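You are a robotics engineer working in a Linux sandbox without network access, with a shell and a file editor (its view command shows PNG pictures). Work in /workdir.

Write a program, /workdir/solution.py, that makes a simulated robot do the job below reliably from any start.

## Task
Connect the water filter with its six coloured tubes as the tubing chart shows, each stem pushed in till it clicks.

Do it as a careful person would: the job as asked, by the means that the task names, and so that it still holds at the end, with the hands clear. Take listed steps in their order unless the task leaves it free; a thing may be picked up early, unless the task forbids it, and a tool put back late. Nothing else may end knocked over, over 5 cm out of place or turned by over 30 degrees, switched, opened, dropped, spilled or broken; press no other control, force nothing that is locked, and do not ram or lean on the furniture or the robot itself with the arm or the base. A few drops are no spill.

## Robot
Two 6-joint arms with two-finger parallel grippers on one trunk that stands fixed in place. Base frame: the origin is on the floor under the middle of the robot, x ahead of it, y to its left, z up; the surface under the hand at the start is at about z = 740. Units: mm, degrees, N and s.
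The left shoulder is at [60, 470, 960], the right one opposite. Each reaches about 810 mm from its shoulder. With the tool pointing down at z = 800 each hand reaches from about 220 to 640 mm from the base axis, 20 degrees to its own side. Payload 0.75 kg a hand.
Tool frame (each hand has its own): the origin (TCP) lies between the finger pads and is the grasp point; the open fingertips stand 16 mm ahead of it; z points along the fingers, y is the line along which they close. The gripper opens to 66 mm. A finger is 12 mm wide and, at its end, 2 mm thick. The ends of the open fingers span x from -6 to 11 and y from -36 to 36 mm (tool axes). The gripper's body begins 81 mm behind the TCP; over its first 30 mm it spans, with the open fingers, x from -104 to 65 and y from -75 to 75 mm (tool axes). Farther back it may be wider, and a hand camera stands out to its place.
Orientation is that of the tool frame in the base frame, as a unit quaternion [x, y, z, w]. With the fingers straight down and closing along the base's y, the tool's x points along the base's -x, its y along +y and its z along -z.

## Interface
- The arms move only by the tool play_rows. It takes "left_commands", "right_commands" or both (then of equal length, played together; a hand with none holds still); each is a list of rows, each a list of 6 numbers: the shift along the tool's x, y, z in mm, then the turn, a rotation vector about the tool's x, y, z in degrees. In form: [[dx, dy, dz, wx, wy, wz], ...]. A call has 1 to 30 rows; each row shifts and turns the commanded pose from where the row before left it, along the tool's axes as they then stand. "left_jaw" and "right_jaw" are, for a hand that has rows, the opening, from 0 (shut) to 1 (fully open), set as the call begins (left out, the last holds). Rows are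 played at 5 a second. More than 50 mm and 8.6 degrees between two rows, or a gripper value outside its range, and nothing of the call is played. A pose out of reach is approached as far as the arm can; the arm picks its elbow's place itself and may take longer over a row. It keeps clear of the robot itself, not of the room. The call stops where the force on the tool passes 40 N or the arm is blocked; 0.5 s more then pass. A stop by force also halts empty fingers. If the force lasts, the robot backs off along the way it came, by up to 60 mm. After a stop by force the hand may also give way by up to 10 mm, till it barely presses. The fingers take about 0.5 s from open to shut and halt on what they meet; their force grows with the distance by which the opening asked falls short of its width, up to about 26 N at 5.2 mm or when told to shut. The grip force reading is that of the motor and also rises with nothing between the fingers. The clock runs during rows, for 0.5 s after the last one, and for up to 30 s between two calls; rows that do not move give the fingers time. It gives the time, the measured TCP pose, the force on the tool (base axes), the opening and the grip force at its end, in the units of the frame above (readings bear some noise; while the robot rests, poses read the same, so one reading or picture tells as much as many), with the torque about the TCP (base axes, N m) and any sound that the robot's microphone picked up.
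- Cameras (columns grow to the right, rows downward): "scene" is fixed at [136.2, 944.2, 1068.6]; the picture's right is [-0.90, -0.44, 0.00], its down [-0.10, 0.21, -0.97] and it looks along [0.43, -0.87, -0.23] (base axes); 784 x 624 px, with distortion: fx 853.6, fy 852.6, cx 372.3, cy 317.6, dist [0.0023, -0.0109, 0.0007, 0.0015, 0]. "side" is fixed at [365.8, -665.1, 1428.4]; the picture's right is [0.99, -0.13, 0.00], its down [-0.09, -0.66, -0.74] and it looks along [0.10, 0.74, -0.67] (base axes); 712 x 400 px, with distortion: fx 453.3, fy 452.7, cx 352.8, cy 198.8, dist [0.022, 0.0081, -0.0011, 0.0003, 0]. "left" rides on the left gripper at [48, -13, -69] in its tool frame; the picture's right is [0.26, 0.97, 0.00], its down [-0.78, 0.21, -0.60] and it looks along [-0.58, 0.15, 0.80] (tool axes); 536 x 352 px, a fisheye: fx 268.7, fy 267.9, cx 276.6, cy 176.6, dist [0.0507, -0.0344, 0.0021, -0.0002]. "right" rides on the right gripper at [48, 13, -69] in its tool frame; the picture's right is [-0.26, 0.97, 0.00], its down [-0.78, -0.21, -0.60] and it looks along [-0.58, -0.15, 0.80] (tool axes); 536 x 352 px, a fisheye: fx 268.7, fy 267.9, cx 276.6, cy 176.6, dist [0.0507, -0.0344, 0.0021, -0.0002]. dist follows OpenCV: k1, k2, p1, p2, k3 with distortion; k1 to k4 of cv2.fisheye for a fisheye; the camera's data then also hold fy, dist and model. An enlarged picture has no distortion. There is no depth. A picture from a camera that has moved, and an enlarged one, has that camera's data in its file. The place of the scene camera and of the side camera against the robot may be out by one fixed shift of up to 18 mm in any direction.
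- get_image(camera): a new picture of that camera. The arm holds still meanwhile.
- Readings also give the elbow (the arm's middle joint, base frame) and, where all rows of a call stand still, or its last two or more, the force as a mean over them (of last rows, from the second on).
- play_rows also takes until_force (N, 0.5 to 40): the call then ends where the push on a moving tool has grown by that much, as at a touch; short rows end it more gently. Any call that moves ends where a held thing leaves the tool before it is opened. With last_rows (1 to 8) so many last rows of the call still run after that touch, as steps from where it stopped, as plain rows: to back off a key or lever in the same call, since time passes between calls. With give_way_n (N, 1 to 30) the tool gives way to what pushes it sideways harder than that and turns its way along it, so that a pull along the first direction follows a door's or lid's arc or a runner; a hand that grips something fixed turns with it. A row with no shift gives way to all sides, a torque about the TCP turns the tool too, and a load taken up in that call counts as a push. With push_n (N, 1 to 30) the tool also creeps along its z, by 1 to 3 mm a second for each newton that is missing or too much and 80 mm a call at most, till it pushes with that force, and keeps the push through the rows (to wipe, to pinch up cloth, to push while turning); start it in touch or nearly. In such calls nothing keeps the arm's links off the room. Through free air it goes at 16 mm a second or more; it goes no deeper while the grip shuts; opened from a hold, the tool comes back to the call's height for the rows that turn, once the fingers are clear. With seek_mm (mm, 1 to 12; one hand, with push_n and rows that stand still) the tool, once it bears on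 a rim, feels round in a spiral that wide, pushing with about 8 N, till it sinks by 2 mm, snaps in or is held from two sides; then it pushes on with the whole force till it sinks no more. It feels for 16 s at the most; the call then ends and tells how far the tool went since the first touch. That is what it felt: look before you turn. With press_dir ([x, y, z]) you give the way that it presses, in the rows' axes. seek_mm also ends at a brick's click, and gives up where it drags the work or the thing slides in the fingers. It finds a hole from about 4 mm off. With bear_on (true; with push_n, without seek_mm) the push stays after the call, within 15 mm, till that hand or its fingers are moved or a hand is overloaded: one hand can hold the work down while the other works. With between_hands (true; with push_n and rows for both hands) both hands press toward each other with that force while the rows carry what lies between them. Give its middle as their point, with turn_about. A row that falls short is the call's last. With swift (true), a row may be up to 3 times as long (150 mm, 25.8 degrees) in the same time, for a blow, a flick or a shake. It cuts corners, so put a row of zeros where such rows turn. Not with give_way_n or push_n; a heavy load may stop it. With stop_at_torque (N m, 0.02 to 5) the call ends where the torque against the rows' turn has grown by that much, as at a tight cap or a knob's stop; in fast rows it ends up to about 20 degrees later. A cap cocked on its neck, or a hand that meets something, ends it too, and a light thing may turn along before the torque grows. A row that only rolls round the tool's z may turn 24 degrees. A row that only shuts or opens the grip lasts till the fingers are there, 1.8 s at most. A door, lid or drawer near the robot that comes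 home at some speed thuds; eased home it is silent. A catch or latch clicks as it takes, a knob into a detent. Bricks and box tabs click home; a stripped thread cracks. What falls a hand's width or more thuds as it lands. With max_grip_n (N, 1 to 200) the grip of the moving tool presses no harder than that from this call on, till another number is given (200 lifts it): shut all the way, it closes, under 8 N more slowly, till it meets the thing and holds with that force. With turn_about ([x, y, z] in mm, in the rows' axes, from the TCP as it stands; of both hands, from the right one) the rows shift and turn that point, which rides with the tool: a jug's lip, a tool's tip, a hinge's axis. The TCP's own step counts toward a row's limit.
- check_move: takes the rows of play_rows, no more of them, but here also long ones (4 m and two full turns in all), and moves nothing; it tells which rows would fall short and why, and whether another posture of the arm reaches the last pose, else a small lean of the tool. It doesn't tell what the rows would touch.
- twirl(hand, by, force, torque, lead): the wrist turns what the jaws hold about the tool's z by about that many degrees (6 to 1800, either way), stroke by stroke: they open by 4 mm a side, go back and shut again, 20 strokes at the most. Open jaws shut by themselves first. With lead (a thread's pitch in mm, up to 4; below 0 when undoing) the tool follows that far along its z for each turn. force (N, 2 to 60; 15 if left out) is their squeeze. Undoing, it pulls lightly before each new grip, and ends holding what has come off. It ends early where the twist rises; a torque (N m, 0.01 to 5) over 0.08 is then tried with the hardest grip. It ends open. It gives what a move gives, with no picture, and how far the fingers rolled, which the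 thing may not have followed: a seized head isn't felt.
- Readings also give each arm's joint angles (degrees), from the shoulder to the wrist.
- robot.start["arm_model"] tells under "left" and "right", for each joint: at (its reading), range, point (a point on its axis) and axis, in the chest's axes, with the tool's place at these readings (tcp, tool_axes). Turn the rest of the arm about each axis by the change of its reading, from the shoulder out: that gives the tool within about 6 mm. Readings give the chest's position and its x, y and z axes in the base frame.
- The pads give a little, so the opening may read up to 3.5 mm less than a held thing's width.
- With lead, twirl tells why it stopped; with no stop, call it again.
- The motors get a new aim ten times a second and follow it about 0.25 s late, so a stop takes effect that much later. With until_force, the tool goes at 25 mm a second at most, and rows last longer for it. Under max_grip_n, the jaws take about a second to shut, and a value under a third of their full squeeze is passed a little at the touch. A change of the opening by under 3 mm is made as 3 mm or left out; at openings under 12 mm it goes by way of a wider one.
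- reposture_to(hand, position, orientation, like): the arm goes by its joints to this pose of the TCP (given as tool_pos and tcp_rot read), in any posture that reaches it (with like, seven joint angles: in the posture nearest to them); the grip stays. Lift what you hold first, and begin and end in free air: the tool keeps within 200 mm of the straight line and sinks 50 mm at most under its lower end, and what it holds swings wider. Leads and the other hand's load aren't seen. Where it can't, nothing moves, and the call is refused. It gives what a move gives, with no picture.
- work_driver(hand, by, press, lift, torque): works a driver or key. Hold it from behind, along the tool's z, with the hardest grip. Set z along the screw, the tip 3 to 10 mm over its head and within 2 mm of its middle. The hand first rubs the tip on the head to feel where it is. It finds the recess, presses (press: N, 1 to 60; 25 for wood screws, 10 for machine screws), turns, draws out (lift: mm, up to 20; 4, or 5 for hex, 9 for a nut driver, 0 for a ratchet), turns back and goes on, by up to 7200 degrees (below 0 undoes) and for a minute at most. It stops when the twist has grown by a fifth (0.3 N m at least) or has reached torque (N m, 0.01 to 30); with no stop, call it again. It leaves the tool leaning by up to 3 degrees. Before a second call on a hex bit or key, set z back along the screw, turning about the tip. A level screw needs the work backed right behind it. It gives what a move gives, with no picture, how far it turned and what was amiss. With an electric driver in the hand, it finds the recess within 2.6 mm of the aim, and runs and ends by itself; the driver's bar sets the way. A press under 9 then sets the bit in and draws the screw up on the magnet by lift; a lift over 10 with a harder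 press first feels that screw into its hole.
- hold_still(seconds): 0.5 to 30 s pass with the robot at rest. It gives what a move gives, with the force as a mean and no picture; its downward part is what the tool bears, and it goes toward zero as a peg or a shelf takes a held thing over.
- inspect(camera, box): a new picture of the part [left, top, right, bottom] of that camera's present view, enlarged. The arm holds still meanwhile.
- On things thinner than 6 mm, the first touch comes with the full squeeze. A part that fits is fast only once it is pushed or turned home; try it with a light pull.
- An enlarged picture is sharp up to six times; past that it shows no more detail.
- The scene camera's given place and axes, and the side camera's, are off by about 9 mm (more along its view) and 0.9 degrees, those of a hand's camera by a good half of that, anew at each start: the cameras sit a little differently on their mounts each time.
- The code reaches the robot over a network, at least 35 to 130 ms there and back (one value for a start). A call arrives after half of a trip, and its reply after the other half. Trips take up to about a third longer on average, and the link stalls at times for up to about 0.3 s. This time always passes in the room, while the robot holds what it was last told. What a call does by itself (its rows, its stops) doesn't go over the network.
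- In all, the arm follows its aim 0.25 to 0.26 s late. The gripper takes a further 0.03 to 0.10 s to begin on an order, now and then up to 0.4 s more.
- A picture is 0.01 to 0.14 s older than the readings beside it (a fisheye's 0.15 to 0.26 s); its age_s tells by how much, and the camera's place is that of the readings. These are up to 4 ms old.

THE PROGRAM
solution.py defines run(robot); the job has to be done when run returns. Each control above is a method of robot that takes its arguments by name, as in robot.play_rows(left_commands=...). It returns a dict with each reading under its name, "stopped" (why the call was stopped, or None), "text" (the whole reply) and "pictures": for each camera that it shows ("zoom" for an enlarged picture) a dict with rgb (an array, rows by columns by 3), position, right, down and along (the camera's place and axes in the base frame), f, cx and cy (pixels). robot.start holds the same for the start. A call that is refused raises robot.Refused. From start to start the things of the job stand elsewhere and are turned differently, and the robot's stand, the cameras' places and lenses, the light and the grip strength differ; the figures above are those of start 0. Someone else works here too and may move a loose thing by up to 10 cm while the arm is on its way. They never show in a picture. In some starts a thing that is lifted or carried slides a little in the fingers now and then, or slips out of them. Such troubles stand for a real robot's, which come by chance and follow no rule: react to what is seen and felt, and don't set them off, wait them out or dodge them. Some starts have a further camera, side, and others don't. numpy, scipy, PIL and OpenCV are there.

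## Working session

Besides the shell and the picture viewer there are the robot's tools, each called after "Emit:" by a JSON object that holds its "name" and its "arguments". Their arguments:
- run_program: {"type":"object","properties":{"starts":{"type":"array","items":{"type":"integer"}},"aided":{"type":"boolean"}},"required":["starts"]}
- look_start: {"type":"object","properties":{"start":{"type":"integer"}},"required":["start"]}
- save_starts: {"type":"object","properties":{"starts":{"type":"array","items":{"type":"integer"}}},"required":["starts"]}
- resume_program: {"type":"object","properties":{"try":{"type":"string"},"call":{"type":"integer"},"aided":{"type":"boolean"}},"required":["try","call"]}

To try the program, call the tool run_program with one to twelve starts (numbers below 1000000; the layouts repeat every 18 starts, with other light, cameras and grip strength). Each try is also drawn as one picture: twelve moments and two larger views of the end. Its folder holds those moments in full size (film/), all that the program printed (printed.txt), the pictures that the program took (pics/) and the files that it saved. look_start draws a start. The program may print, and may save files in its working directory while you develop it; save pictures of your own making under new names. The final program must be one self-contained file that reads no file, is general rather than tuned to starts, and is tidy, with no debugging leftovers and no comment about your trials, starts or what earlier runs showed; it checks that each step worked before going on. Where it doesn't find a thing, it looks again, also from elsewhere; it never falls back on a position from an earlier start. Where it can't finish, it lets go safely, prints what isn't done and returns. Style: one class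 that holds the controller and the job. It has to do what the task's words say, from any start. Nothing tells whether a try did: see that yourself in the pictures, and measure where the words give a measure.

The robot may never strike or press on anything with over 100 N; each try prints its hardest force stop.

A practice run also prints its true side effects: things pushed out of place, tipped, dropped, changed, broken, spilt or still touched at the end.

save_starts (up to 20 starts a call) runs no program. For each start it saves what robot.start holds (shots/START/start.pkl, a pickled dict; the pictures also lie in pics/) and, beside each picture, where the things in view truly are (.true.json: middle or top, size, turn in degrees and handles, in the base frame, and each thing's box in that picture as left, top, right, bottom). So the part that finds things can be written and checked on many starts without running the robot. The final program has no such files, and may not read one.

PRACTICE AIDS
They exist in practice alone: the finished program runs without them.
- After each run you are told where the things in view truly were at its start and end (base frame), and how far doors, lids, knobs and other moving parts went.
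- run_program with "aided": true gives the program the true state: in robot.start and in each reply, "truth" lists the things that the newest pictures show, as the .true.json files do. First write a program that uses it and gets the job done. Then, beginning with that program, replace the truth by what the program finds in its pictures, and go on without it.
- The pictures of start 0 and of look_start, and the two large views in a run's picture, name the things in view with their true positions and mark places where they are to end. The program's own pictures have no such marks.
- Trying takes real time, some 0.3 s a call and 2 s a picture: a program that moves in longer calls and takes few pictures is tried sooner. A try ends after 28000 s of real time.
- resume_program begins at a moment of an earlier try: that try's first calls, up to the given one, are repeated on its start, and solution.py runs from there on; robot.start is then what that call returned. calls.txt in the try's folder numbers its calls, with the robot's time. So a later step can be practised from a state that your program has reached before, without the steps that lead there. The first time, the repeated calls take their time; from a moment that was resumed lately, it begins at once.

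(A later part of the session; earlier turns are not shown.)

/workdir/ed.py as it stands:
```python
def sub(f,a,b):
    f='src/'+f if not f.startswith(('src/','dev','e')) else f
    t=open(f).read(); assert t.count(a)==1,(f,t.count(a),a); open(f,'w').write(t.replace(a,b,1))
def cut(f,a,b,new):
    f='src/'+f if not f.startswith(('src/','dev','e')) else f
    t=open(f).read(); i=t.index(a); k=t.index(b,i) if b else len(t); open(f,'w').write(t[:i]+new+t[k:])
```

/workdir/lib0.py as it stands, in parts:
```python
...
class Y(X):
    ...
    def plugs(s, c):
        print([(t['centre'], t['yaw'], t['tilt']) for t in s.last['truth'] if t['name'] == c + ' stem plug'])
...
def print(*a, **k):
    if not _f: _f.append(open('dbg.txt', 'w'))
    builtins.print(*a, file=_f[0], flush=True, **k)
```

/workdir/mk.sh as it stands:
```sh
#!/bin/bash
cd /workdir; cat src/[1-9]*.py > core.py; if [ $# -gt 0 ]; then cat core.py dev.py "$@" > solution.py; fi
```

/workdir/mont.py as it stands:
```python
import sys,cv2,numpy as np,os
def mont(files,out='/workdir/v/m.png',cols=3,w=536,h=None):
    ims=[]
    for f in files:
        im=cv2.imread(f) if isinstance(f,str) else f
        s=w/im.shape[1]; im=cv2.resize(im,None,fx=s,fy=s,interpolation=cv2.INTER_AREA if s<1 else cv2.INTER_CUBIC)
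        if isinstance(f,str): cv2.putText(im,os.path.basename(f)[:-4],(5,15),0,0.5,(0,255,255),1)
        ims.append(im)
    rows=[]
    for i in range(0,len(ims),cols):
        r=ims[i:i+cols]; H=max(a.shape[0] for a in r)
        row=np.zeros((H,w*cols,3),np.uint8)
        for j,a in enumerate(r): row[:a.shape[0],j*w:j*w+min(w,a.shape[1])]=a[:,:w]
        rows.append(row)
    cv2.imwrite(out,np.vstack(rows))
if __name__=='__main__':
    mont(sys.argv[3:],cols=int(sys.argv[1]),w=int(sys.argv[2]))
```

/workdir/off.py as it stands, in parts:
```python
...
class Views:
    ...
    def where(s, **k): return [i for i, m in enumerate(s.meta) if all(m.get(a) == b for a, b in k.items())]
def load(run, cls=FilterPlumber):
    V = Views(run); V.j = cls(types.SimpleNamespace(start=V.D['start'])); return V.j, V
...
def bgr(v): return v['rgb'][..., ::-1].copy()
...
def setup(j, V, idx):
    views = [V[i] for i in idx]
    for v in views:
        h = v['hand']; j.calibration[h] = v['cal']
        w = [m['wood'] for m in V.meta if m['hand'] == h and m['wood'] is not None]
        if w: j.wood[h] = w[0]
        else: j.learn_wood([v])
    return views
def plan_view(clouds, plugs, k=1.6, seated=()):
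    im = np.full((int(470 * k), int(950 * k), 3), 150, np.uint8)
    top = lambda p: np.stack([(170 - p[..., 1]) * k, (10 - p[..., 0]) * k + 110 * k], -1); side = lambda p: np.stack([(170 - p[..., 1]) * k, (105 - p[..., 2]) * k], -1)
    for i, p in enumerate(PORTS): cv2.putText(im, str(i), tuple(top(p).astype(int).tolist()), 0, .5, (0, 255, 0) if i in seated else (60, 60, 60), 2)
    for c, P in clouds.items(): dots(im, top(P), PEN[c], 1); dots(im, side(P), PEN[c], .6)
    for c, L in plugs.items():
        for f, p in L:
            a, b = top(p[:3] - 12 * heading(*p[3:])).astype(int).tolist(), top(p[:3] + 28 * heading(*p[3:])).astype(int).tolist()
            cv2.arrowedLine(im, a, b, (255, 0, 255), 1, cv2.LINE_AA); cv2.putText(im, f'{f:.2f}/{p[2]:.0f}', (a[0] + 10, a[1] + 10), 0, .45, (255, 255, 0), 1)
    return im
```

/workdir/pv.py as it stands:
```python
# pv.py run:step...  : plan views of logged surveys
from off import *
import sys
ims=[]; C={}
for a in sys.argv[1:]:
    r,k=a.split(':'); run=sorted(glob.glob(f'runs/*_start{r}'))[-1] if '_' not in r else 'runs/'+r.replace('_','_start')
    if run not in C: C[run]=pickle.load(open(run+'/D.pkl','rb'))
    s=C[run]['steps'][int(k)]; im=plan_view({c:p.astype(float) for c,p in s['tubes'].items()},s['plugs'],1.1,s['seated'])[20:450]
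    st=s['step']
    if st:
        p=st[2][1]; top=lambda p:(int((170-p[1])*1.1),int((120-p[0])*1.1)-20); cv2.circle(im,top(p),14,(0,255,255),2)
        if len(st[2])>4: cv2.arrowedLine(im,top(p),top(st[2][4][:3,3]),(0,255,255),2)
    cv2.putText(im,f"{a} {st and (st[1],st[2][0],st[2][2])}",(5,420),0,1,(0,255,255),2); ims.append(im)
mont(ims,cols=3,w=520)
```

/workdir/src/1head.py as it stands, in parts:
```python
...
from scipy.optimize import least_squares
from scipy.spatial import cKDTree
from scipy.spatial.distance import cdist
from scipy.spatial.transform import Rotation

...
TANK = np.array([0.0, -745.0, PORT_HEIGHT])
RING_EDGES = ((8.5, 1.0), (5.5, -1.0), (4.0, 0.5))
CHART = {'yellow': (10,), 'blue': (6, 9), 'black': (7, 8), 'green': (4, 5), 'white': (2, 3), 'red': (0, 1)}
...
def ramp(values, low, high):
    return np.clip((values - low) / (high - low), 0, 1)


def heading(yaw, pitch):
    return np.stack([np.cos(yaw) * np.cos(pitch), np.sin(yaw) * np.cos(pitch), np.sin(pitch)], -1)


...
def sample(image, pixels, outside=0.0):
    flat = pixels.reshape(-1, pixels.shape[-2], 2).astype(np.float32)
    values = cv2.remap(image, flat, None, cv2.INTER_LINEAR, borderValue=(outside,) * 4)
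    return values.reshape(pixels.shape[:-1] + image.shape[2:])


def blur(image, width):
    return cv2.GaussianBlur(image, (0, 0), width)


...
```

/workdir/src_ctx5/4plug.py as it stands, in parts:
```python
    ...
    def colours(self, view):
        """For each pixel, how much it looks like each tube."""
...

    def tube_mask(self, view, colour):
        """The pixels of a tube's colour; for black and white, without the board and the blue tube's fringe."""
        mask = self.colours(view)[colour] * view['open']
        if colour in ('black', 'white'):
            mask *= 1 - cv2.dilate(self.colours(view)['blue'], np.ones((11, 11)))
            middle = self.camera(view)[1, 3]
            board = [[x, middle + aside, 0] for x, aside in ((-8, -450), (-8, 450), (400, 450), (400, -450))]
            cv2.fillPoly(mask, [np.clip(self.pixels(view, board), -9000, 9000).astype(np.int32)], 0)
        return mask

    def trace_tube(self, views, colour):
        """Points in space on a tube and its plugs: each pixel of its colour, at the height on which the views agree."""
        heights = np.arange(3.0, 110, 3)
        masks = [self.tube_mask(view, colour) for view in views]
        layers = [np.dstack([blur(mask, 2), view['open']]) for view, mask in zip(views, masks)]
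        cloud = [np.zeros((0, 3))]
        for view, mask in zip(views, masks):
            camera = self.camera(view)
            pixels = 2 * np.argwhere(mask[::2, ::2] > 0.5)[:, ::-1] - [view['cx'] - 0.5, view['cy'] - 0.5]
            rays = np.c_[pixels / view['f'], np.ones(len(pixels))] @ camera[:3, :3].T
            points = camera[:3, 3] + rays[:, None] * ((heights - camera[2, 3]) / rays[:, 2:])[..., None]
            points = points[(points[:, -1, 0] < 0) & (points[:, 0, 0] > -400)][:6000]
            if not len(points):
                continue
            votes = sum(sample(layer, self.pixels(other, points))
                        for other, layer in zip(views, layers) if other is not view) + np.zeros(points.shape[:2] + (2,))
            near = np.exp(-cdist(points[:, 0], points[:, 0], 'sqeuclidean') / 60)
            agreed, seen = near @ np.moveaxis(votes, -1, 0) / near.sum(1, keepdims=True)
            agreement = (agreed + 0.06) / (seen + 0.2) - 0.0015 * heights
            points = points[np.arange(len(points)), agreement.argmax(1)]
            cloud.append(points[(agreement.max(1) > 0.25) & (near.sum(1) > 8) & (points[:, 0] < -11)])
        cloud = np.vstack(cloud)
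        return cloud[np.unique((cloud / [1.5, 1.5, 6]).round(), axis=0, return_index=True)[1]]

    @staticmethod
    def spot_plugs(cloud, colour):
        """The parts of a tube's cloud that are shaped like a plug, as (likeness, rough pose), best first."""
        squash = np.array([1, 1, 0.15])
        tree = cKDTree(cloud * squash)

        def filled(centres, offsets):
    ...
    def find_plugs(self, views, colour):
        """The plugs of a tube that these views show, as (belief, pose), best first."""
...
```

View /workdir/v/m.png

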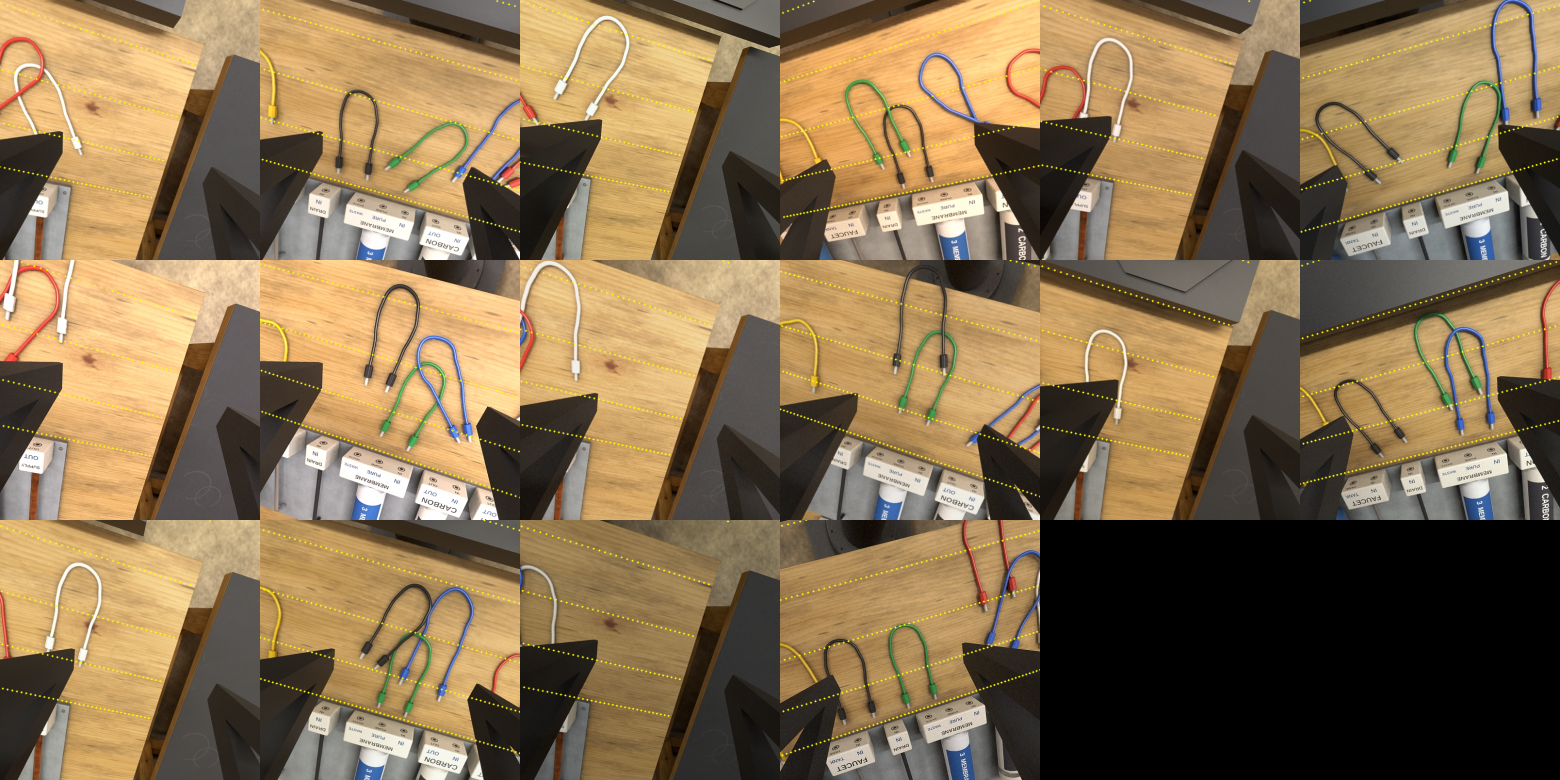

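```bash
cd /workdir; python3 - <<'E'
from ed import *
cut('4plug.py','    def tube_mask(','    @staticmethod\n    def spot_plugs','''    def tube_mask(self, view, colour):
        """The pixels of a tube's colour in a survey; for black and white, without wide areas and thin gleams or fringes."""
        if ('mask', colour) not in view:
            mask = self.colours(view)[colour] * view['open']
            if colour in ('black', 'white'):
                middle = self.camera(view)[1, 3]
                corners = np.clip([[0, 1, 0], [0, -1, 0], [-1, -1, 0], [-1, 1, 0]] * np.array([500, 450, 0]) + [0, middle, 0], *TABLE)
                table = cv2.fillPoly(np.zeros_like(mask), [self.pixels(view, corners).astype(np.int32)], 1)
                rivals = self.colours(view)['blue'] + self.colours(view)['black'] * (colour == 'white')
                thick = cv2.morphologyEx(mask, cv2.MORPH_OPEN, np.ones((4, 4)), anchor=(1, 1))
                wide = cv2.dilate(blur(mask, 12), np.ones((21, 21)))
                mask = np.where(cv2.dilate(rivals, np.ones((9, 9))) > 0.5, thick, mask) * table * ramp(wide, 0.7, 0.6)
            view['mask', colour] = mask
        return view['mask', colour]

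    def trace_tube(self, views, colour):
        """Points in space on a tube and its plugs: each pixel of its colour, at the height on which the views agree."""
        heights = np.arange(3.0, 110, 3)
        layers = [np.dstack([blur(self.tube_mask(view, colour), 2), view['open']]) for view in views]
        cloud = [np.zeros((0, 3))]
        for view in views:
            camera = self.camera(view)
            pixels = 2 * np.argwhere(self.tube_mask(view, colour)[::2, ::2] > 0.5)[:, ::-1] - [view['cx'] - 0.5, view['cy'] - 0.5]
            rays = np.c_[pixels / view['f'], np.ones(len(pixels))] @ camera[:3, :3].T
            points = camera[:3, 3] + rays[:, None] * ((heights - camera[2, 3]) / rays[:, 2:])[..., None]
            points = points[(points[:, -1, 0] < 0) & (points[:, 0, 0] > TABLE[0, 0] - 60)][:3000]
            if not len(points):
                continue
            votes = sum(sample(layer, self.pixels(other, points))
                        for other, layer in zip(views, layers) if other is not view) + np.zeros(points.shape[:2] + (2,))
            tree = cKDTree(points[:, 0])
            near = tree.sparse_distance_matrix(tree, 16, output_type='coo_matrix')
            near.data = np.exp(-near.data ** 2 / 60)
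            company = near @ np.ones(len(points))
            agreed, seen = (near @ votes[..., k] / company[:, None] for k in (0, 1))
            agreement = (agreed + 0.06) / (seen + 0.2) - 0.0015 * heights
            points = points[np.arange(len(points)), agreement.argmax(1)]
            cloud.append(points[(agreement.max(1) > 0.25) & (company > 8) & (points[:, 0] < -11)])
        cloud = np.vstack(cloud)
        return cloud[np.unique((cloud / [1.5, 1.5, 6]).round(), axis=0, return_index=True)[1]]

    def lies_across(self, views, upper, lower):
        """How much of one tube is seen with another coming out on both its sides, as where it lies on that one."""
        points = self.tubes[upper][cKDTree(self.tubes[lower][:, :2]).query(self.tubes[upper][:, :2])[0] < 8]
        offsets = np.multiply.outer([6, 11], heading(np.radians(np.arange(0, 180, 15)), np.zeros(12))).reshape(-1, 3)
        count = 0.0
        for view in views if len(points) else ():
            middle = sample(self.tube_mask(view, upper), self.pixels(view, points[:, None]))
            one, other = (sample(self.tube_mask(view, lower), self.pixels(view, points[:, None] + side * offsets)) for side in (1, -1))
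            count += (middle * one * other).max(1).sum()
        return count

''')
sub('1head.py','RING_EDGES =','TABLE = np.array([[-345.0, -850, 0], [-8, 232, 0]])  # the part in front of the board\nRING_EDGES =')
sub('1head.py','from scipy.spatial.distance import cdist\n','')
t=open('off.py').read()
t=t.replace("int(470 * k), int(950 * k)","int(530 * k), int(1020 * k)").replace("(170 - p[..., 1])","(240 - p[..., 1])")
open('off.py','w').write(t)
t=open('pv.py').read().replace("(170-p[1])","(240-p[1])").replace("[20:450]","[20:520]").replace("(5,420)","(5,490)"); open('pv.py','w').write(t)
E
./mk.sh; cat > t27.py <<'E'
from off import *
import sys, itertools
ims=[]; row=int(sys.argv[1])
for r in sys.argv[2:]:
    j,V=load(glob.glob(f'runs/02[78]_start{r}')[0]); views=setup(j,V,V.D['steps'][row]['views']); t=time.time()
    j.tubes=C={c:j.trace_tube(views,c) for c in CHART}; P={c:j.find_plugs(views,c) for c in CHART}; out=[]
    for a,b in itertools.combinations(CHART,2):
        n,m=j.lies_across(views,a,b),j.lies_across(views,b,a)
        if n+m>3: out.append(f'{a}/{b} {n:.0f}:{m:.0f}')
    print(r,f'{time.time()-t:.0f}s',out,[len(P[c]) for c in CHART])
    im=plan_view(C,P,1.1,j.seated)[90:570]; cv2.putText(im,r,(5,470),0,1,(0,255,255),2); ims.append(im)
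mont(ims,cols=3,w=660)
E
python3 t27.py 1 18 19 20 21 22 23 24 25 26 27 28 29 30 31 32 33 34 35
```

```text
18 6s ['white/red 6:153'] [1, 2, 2, 2, 2, 2]
19 5s ['blue/green 135:1', 'black/white 0:30'] [1, 2, 2, 2, 3, 2]
20 5s ['black/green 0:62', 'black/white 0:10'] [1, 3, 2, 2, 2, 2]
21 5s ['blue/white 0:4', 'black/white 0:12', 'white/red 11:136'] [1, 2, 2, 2, 2, 2]
22 5s ['black/white 0:14'] [2, 2, 2, 2, 2, 2]
23 5s ['blue/green 93:0', 'black/white 1:45', 'white/red 77:17'] [1, 2, 2, 2, 2, 2]
24 5s ['blue/green 7:100', 'black/white 0:29'] [1, 2, 2, 2, 2, 2]
25 5s ['blue/white 17:41', 'blue/red 7:59', 'black/green 42:30', 'black/white 0:34', 'white/red 4:90'] [1, 2, 2, 2, 2, 2]
26 5s ['blue/green 163:2', 'black/white 0:13'] [3, 2, 2, 2, 2, 2]
27 5s ['blue/green 0:101', 'black/white 0:17'] [1, 2, 2, 2, 2, 2]
28 6s ['blue/green 60:13', 'black/green 0:52', 'black/white 2:11'] [2, 2, 2, 2, 2, 2]
29 5s ['blue/red 25:108', 'black/white 0:23'] [2, 2, 2, 2, 2, 2]
30 5s ['black/white 13:11', 'black/red 0:28', 'white/red 175:22'] [1, 2, 2, 2, 2, 2]
31 5s ['blue/black 3:1', 'blue/green 3:37', 'black/green 91:78', 'black/white 0:13'] [1, 2, 2, 2, 2, 2]
32 5s ['blue/white 154:15', 'blue/red 84:7', 'black/white 0:13'] [1, 2, 2, 2, 2, 2]
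33 6s ['blue/black 65:77', 'blue/white 4:8', 'blue/red 5:0', 'black/white 0:4', 'white/red 24:0'] [2, 2, 2, 2, 2, 2]
34 6s ['black/green 4:108', 'black/white 0:10'] [1, 2, 2, 2, 2, 2]
35 6s ['blue/red 42:11', 'black/green 109:176', 'black/white 0:41'] [2, 2, 2, 2, 2, 2]
```

View /workdir/v/m.png

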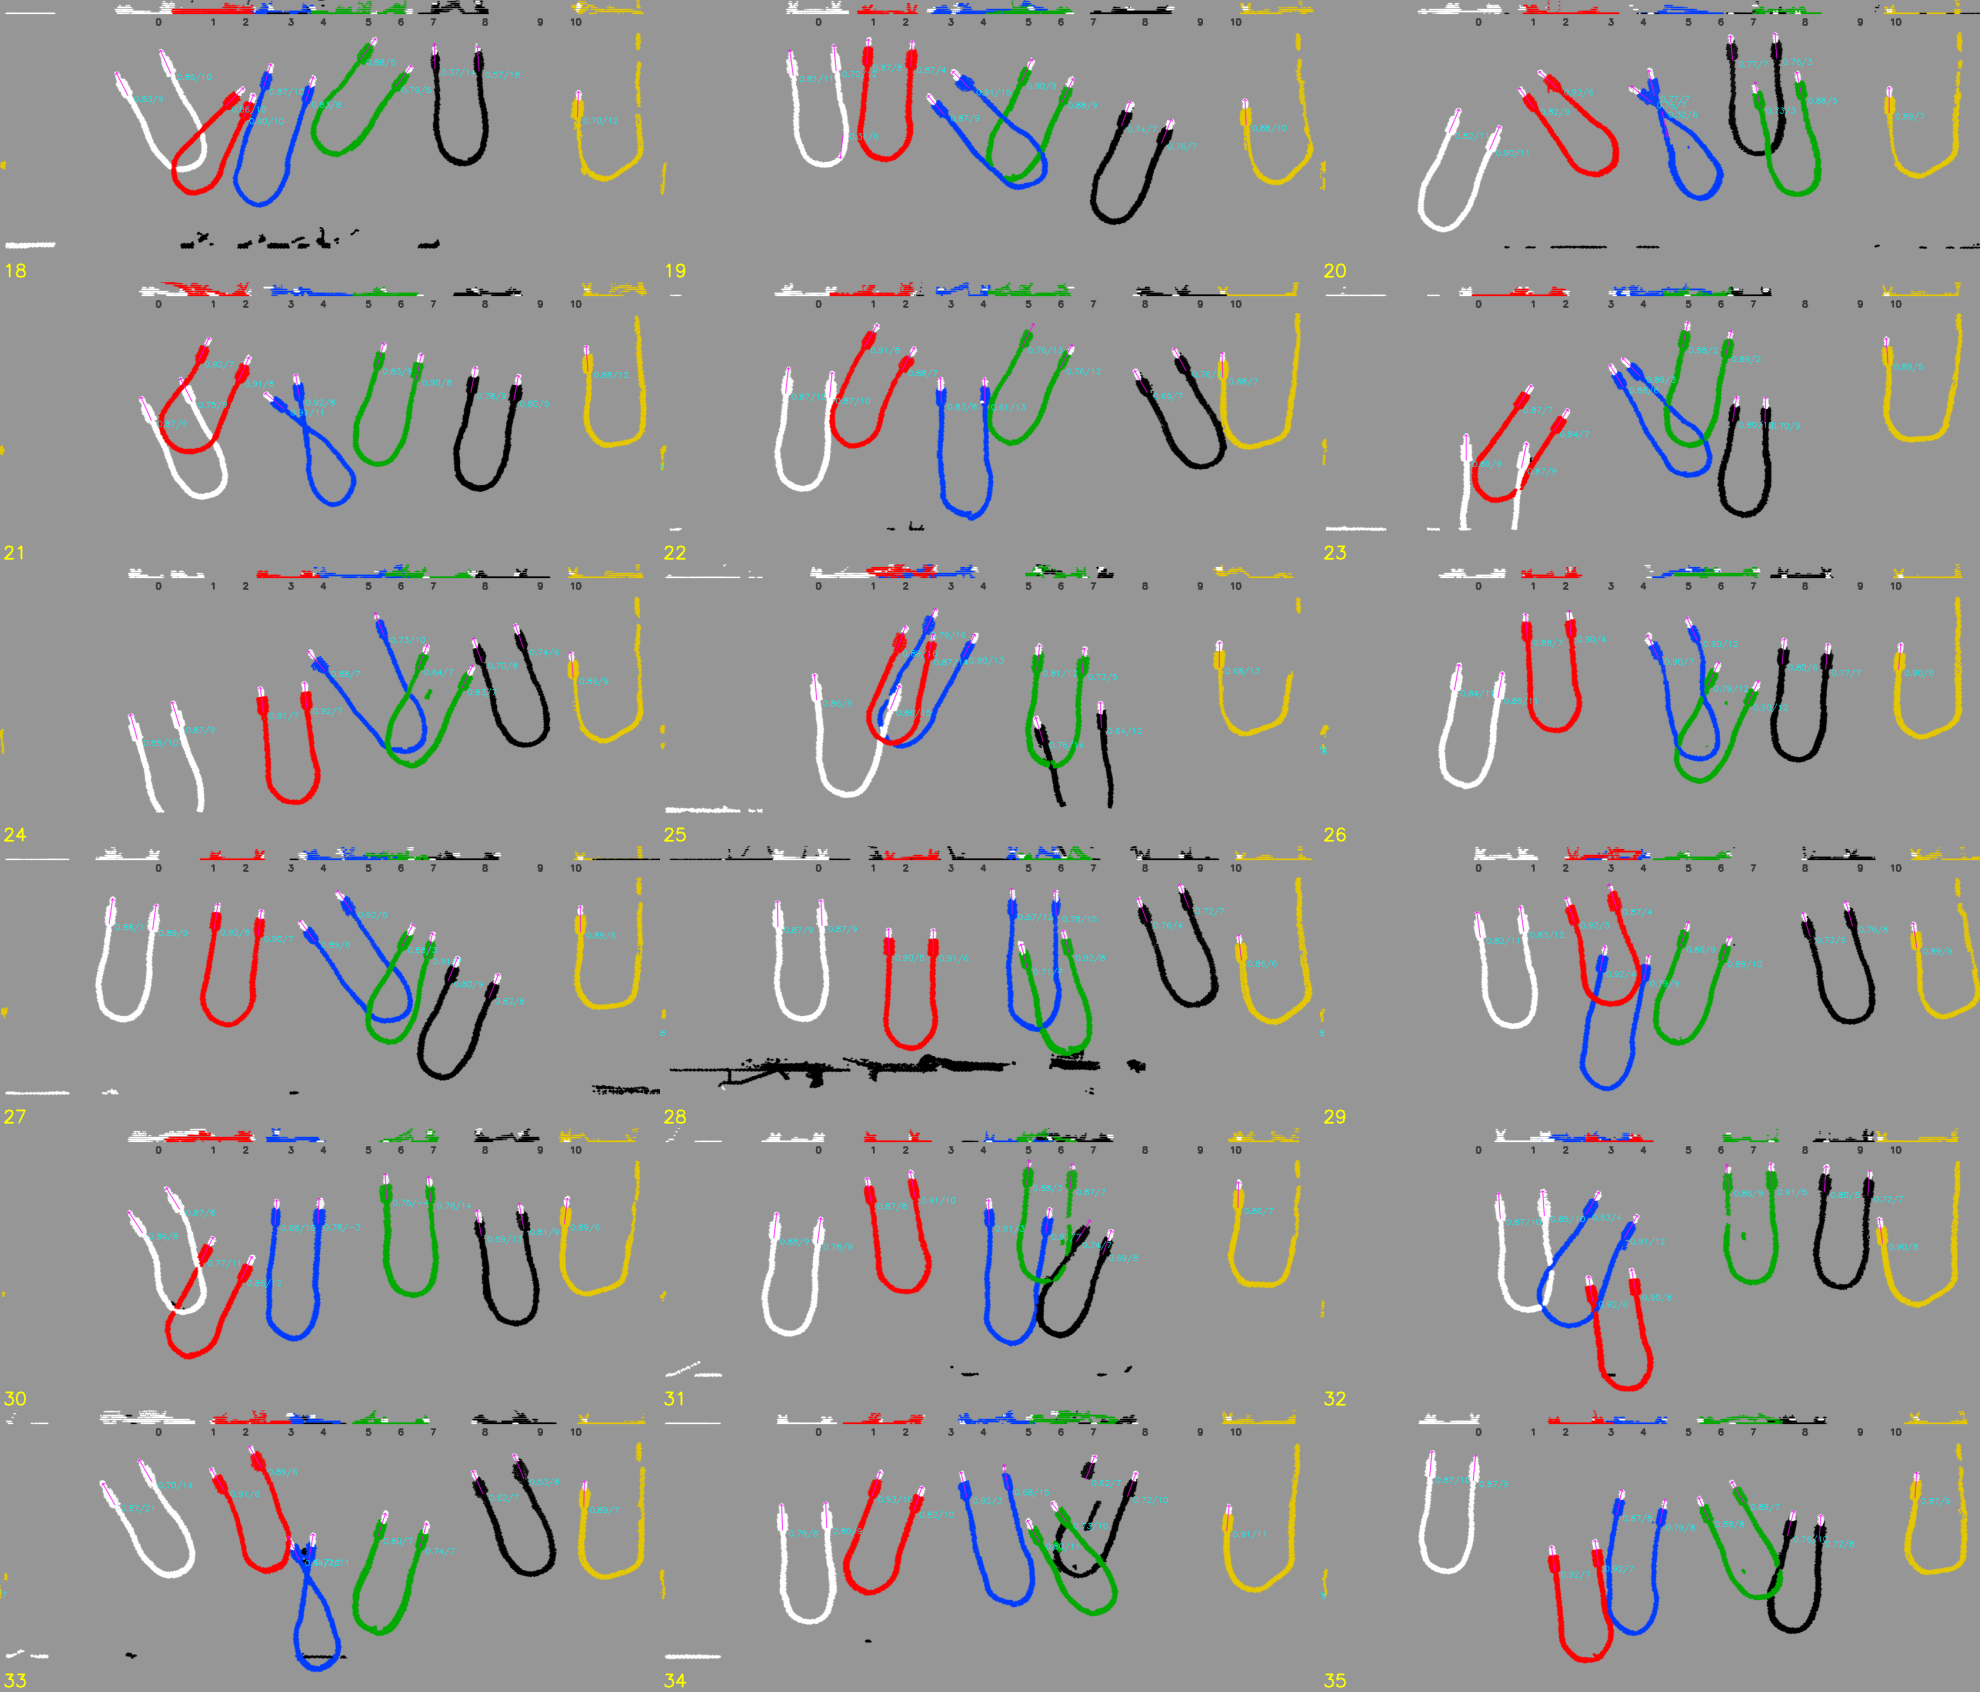

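```bash
cd /workdir; cat > t28.py <<'E'
from off import *
ims=[]
for r,p in ((35,(-195,-425,5)),(31,(-170,-370,5)),(25,(-255,-365,5)),(33,(-155,-225,5)),(34,(-160,-400,5)),(28,(-215,-360,5))):
    j,V=load(glob.glob(f'runs/02[78]_start{r}')[0]); views=setup(j,V,V.D['steps'][1]['views'])
    v=min(views,key=lambda v:abs(j.camera(v)[1,3]-p[1])); u,w=j.pixels(v,np.array([p],float))[0].astype(int); sl=np.s_[max(0,w-50):w+50,u-50:u+50]
    m=np.dstack([j.tube_mask(v,'black'),j.tube_mask(v,'green')+j.tube_mask(v,'blue')*.5,j.tube_mask(v,'white')])
    ims+=[cv2.resize(a[sl],None,fx=4,fy=4,interpolation=cv2.INTER_NEAREST) for a in (bgr(v),(m.clip(0,1)*255).astype(np.uint8))]
mont(ims,cols=4,w=380)
E
python3 t28.py
```

```text
(no output)
```

View /workdir/v/m.png

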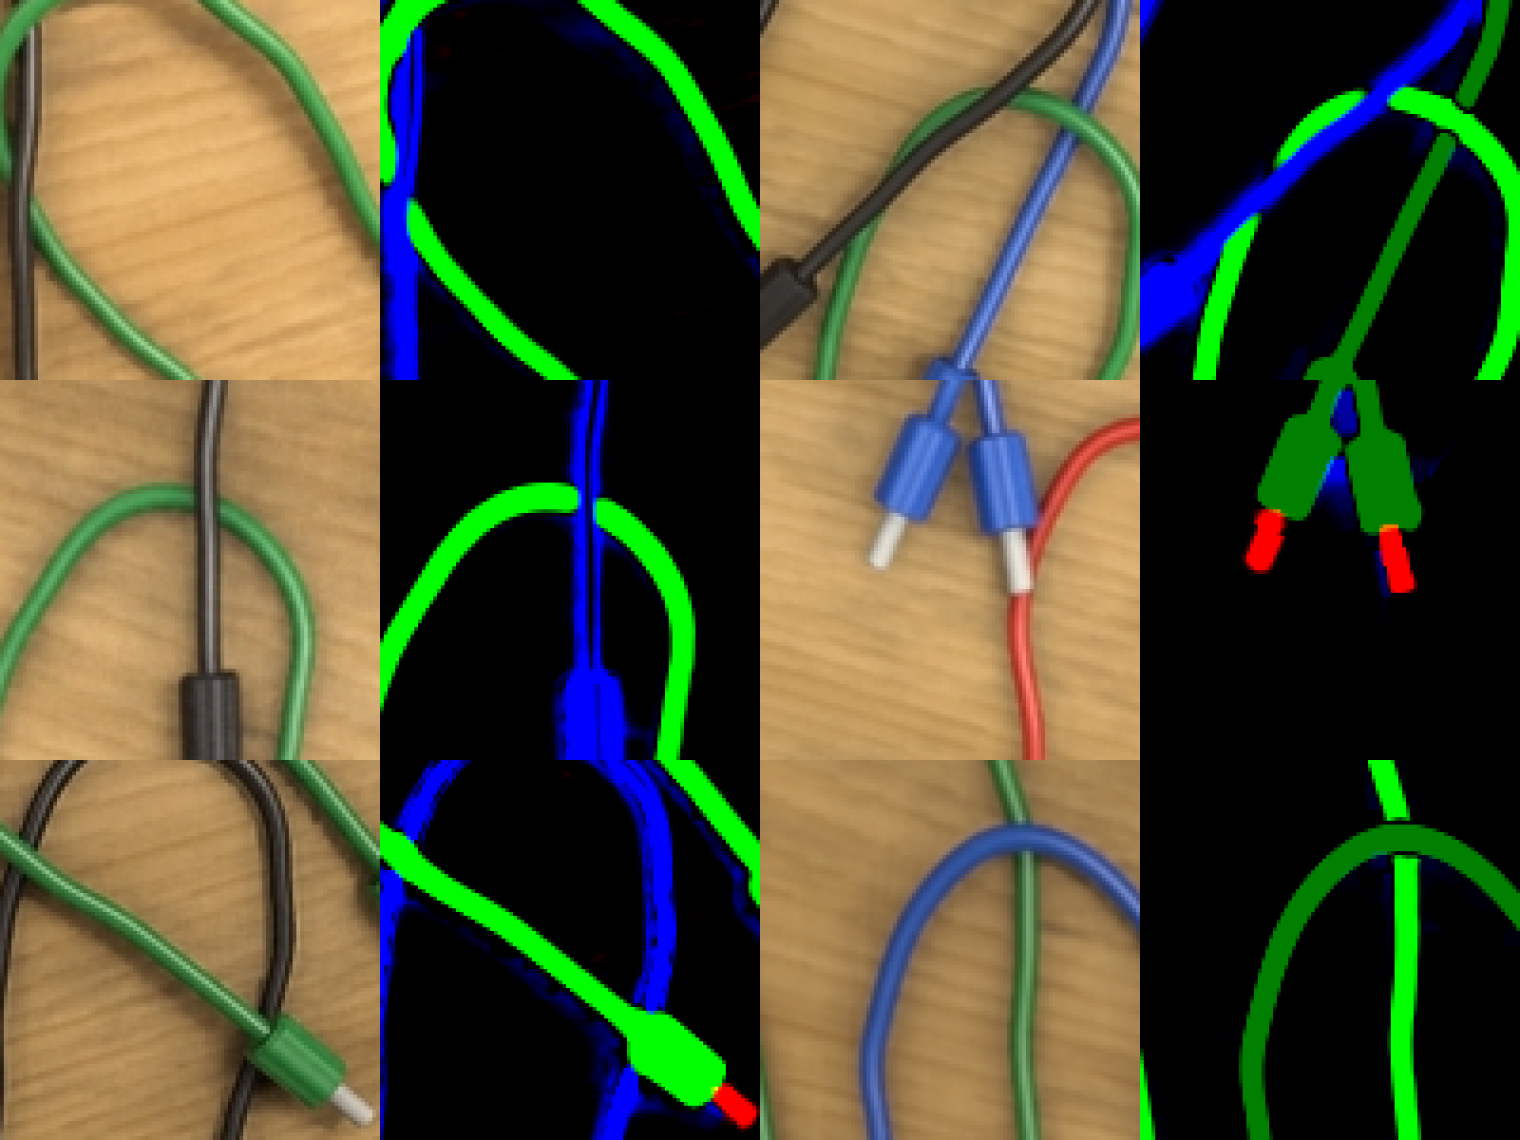

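```bash
cd /workdir; python3 - <<'E'
from ed import *
cut('4plug.py','    def lies_across(','    @staticmethod\n    def spot_plugs','''    @staticmethod
    def attached(cloud, plugs):
        """The part of a cloud that hangs together with these plugs."""
        tree = cKDTree(np.vstack([np.array(plugs)[:, :2], cloud[:, :2]]))
        labels = connected_components(tree.sparse_distance_matrix(tree, 17, output_type='coo_matrix'), directed=False)[1]
        return cloud[np.isin(labels[len(plugs):], labels[:len(plugs)])]

    def lies_across(self, views, upper, lower):
        """How much of one tube is seen with another coming out on both its sides, as where it lies on that one."""
        points = self.tubes[upper][cKDTree(self.tubes[lower][:, :2]).query(self.tubes[upper][:, :2])[0] < 8]
        offsets = np.multiply.outer([7, 12], heading(np.radians(np.arange(0, 180, 15)), np.zeros(12))).reshape(-1, 3)
        count = 0.0
        for view in views if len(points) else ():
            above, below = (ramp(blur(self.tube_mask(view, colour), 2), 0.6, 0.8) for colour in (upper, lower))
            one, other = (sample(below, self.pixels(view, points[:, None] + side * offsets)) for side in (1, -1))
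            count += (sample(above, self.pixels(view, points[:, None])) * one * other).max(1).sum()
        return count

''')
sub('4plug.py',"""                rivals = self""","""                if colour == 'black':
                    mask = np.maximum(mask, cv2.erode(cv2.dilate(mask, np.ones((3, 3))), np.ones((3, 3))))
                rivals = self""")
sub('4plug.py',"cv2.morphologyEx(mask, cv2.MORPH_OPEN, np.ones((4, 4)), anchor=(1, 1))","cv2.dilate(cv2.erode(mask, np.ones((4, 4)), anchor=(1, 1)), np.ones((4, 4)), anchor=(2, 2))")
sub('1head.py','from scipy.spatial import','from scipy.sparse.csgraph import connected_components\nfrom scipy.spatial import')
t=open('t27.py').read().replace("out=[]\n","out=[]\n    j.tubes=C={c:j.attached(C[c],[p for _,p in P[c][:2-(c=='yellow')]]) for c in CHART}\n"); open('t27.py','w').write(t)
E
./mk.sh; python3 t27.py 1 18 19 20 21 22 23 24 25 26 27 28 29 30 31 32 33 34 35
```

```text
18 6s ['white/red 0:44'] [1, 2, 2, 2, 2, 2]
19 5s ['blue/green 48:0'] [1, 2, 2, 2, 4, 2]
20 5s ['black/green 0:13'] [1, 3, 2, 2, 2, 2]
21 6s ['white/red 0:39'] [1, 2, 2, 2, 3, 2]
22 5s [] [2, 2, 2, 2, 2, 2]
23 6s ['blue/green 33:0', 'white/red 9:0'] [1, 2, 2, 2, 2, 2]
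24 6s ['blue/green 0:24'] [1, 2, 2, 2, 2, 2]
25 6s ['blue/red 0:7', 'black/green 28:0', 'white/red 0:28'] [1, 2, 2, 2, 2, 2]
26 5s ['blue/green 52:0'] [3, 2, 2, 2, 2, 2]
27 5s ['blue/green 0:39'] [1, 2, 2, 2, 2, 2]
28 6s ['blue/green 23:0'] [2, 2, 2, 2, 2, 2]
29 4s ['blue/red 0:42'] [2, 2, 2, 2, 2, 2]
30 5s ['white/red 68:1'] [1, 2, 2, 2, 2, 2]
31 6s ['blue/green 0:8', 'black/green 20:1'] [1, 2, 2, 2, 2, 2]
32 5s ['blue/white 67:0', 'blue/red 28:0'] [1, 2, 2, 2, 2, 2]
33 5s [] [2, 2, 2, 2, 2, 2]
34 5s ['black/green 0:45'] [1, 2, 2, 2, 2, 2]
35 5s ['black/green 37:47'] [2, 2, 2, 2, 2, 2]
```

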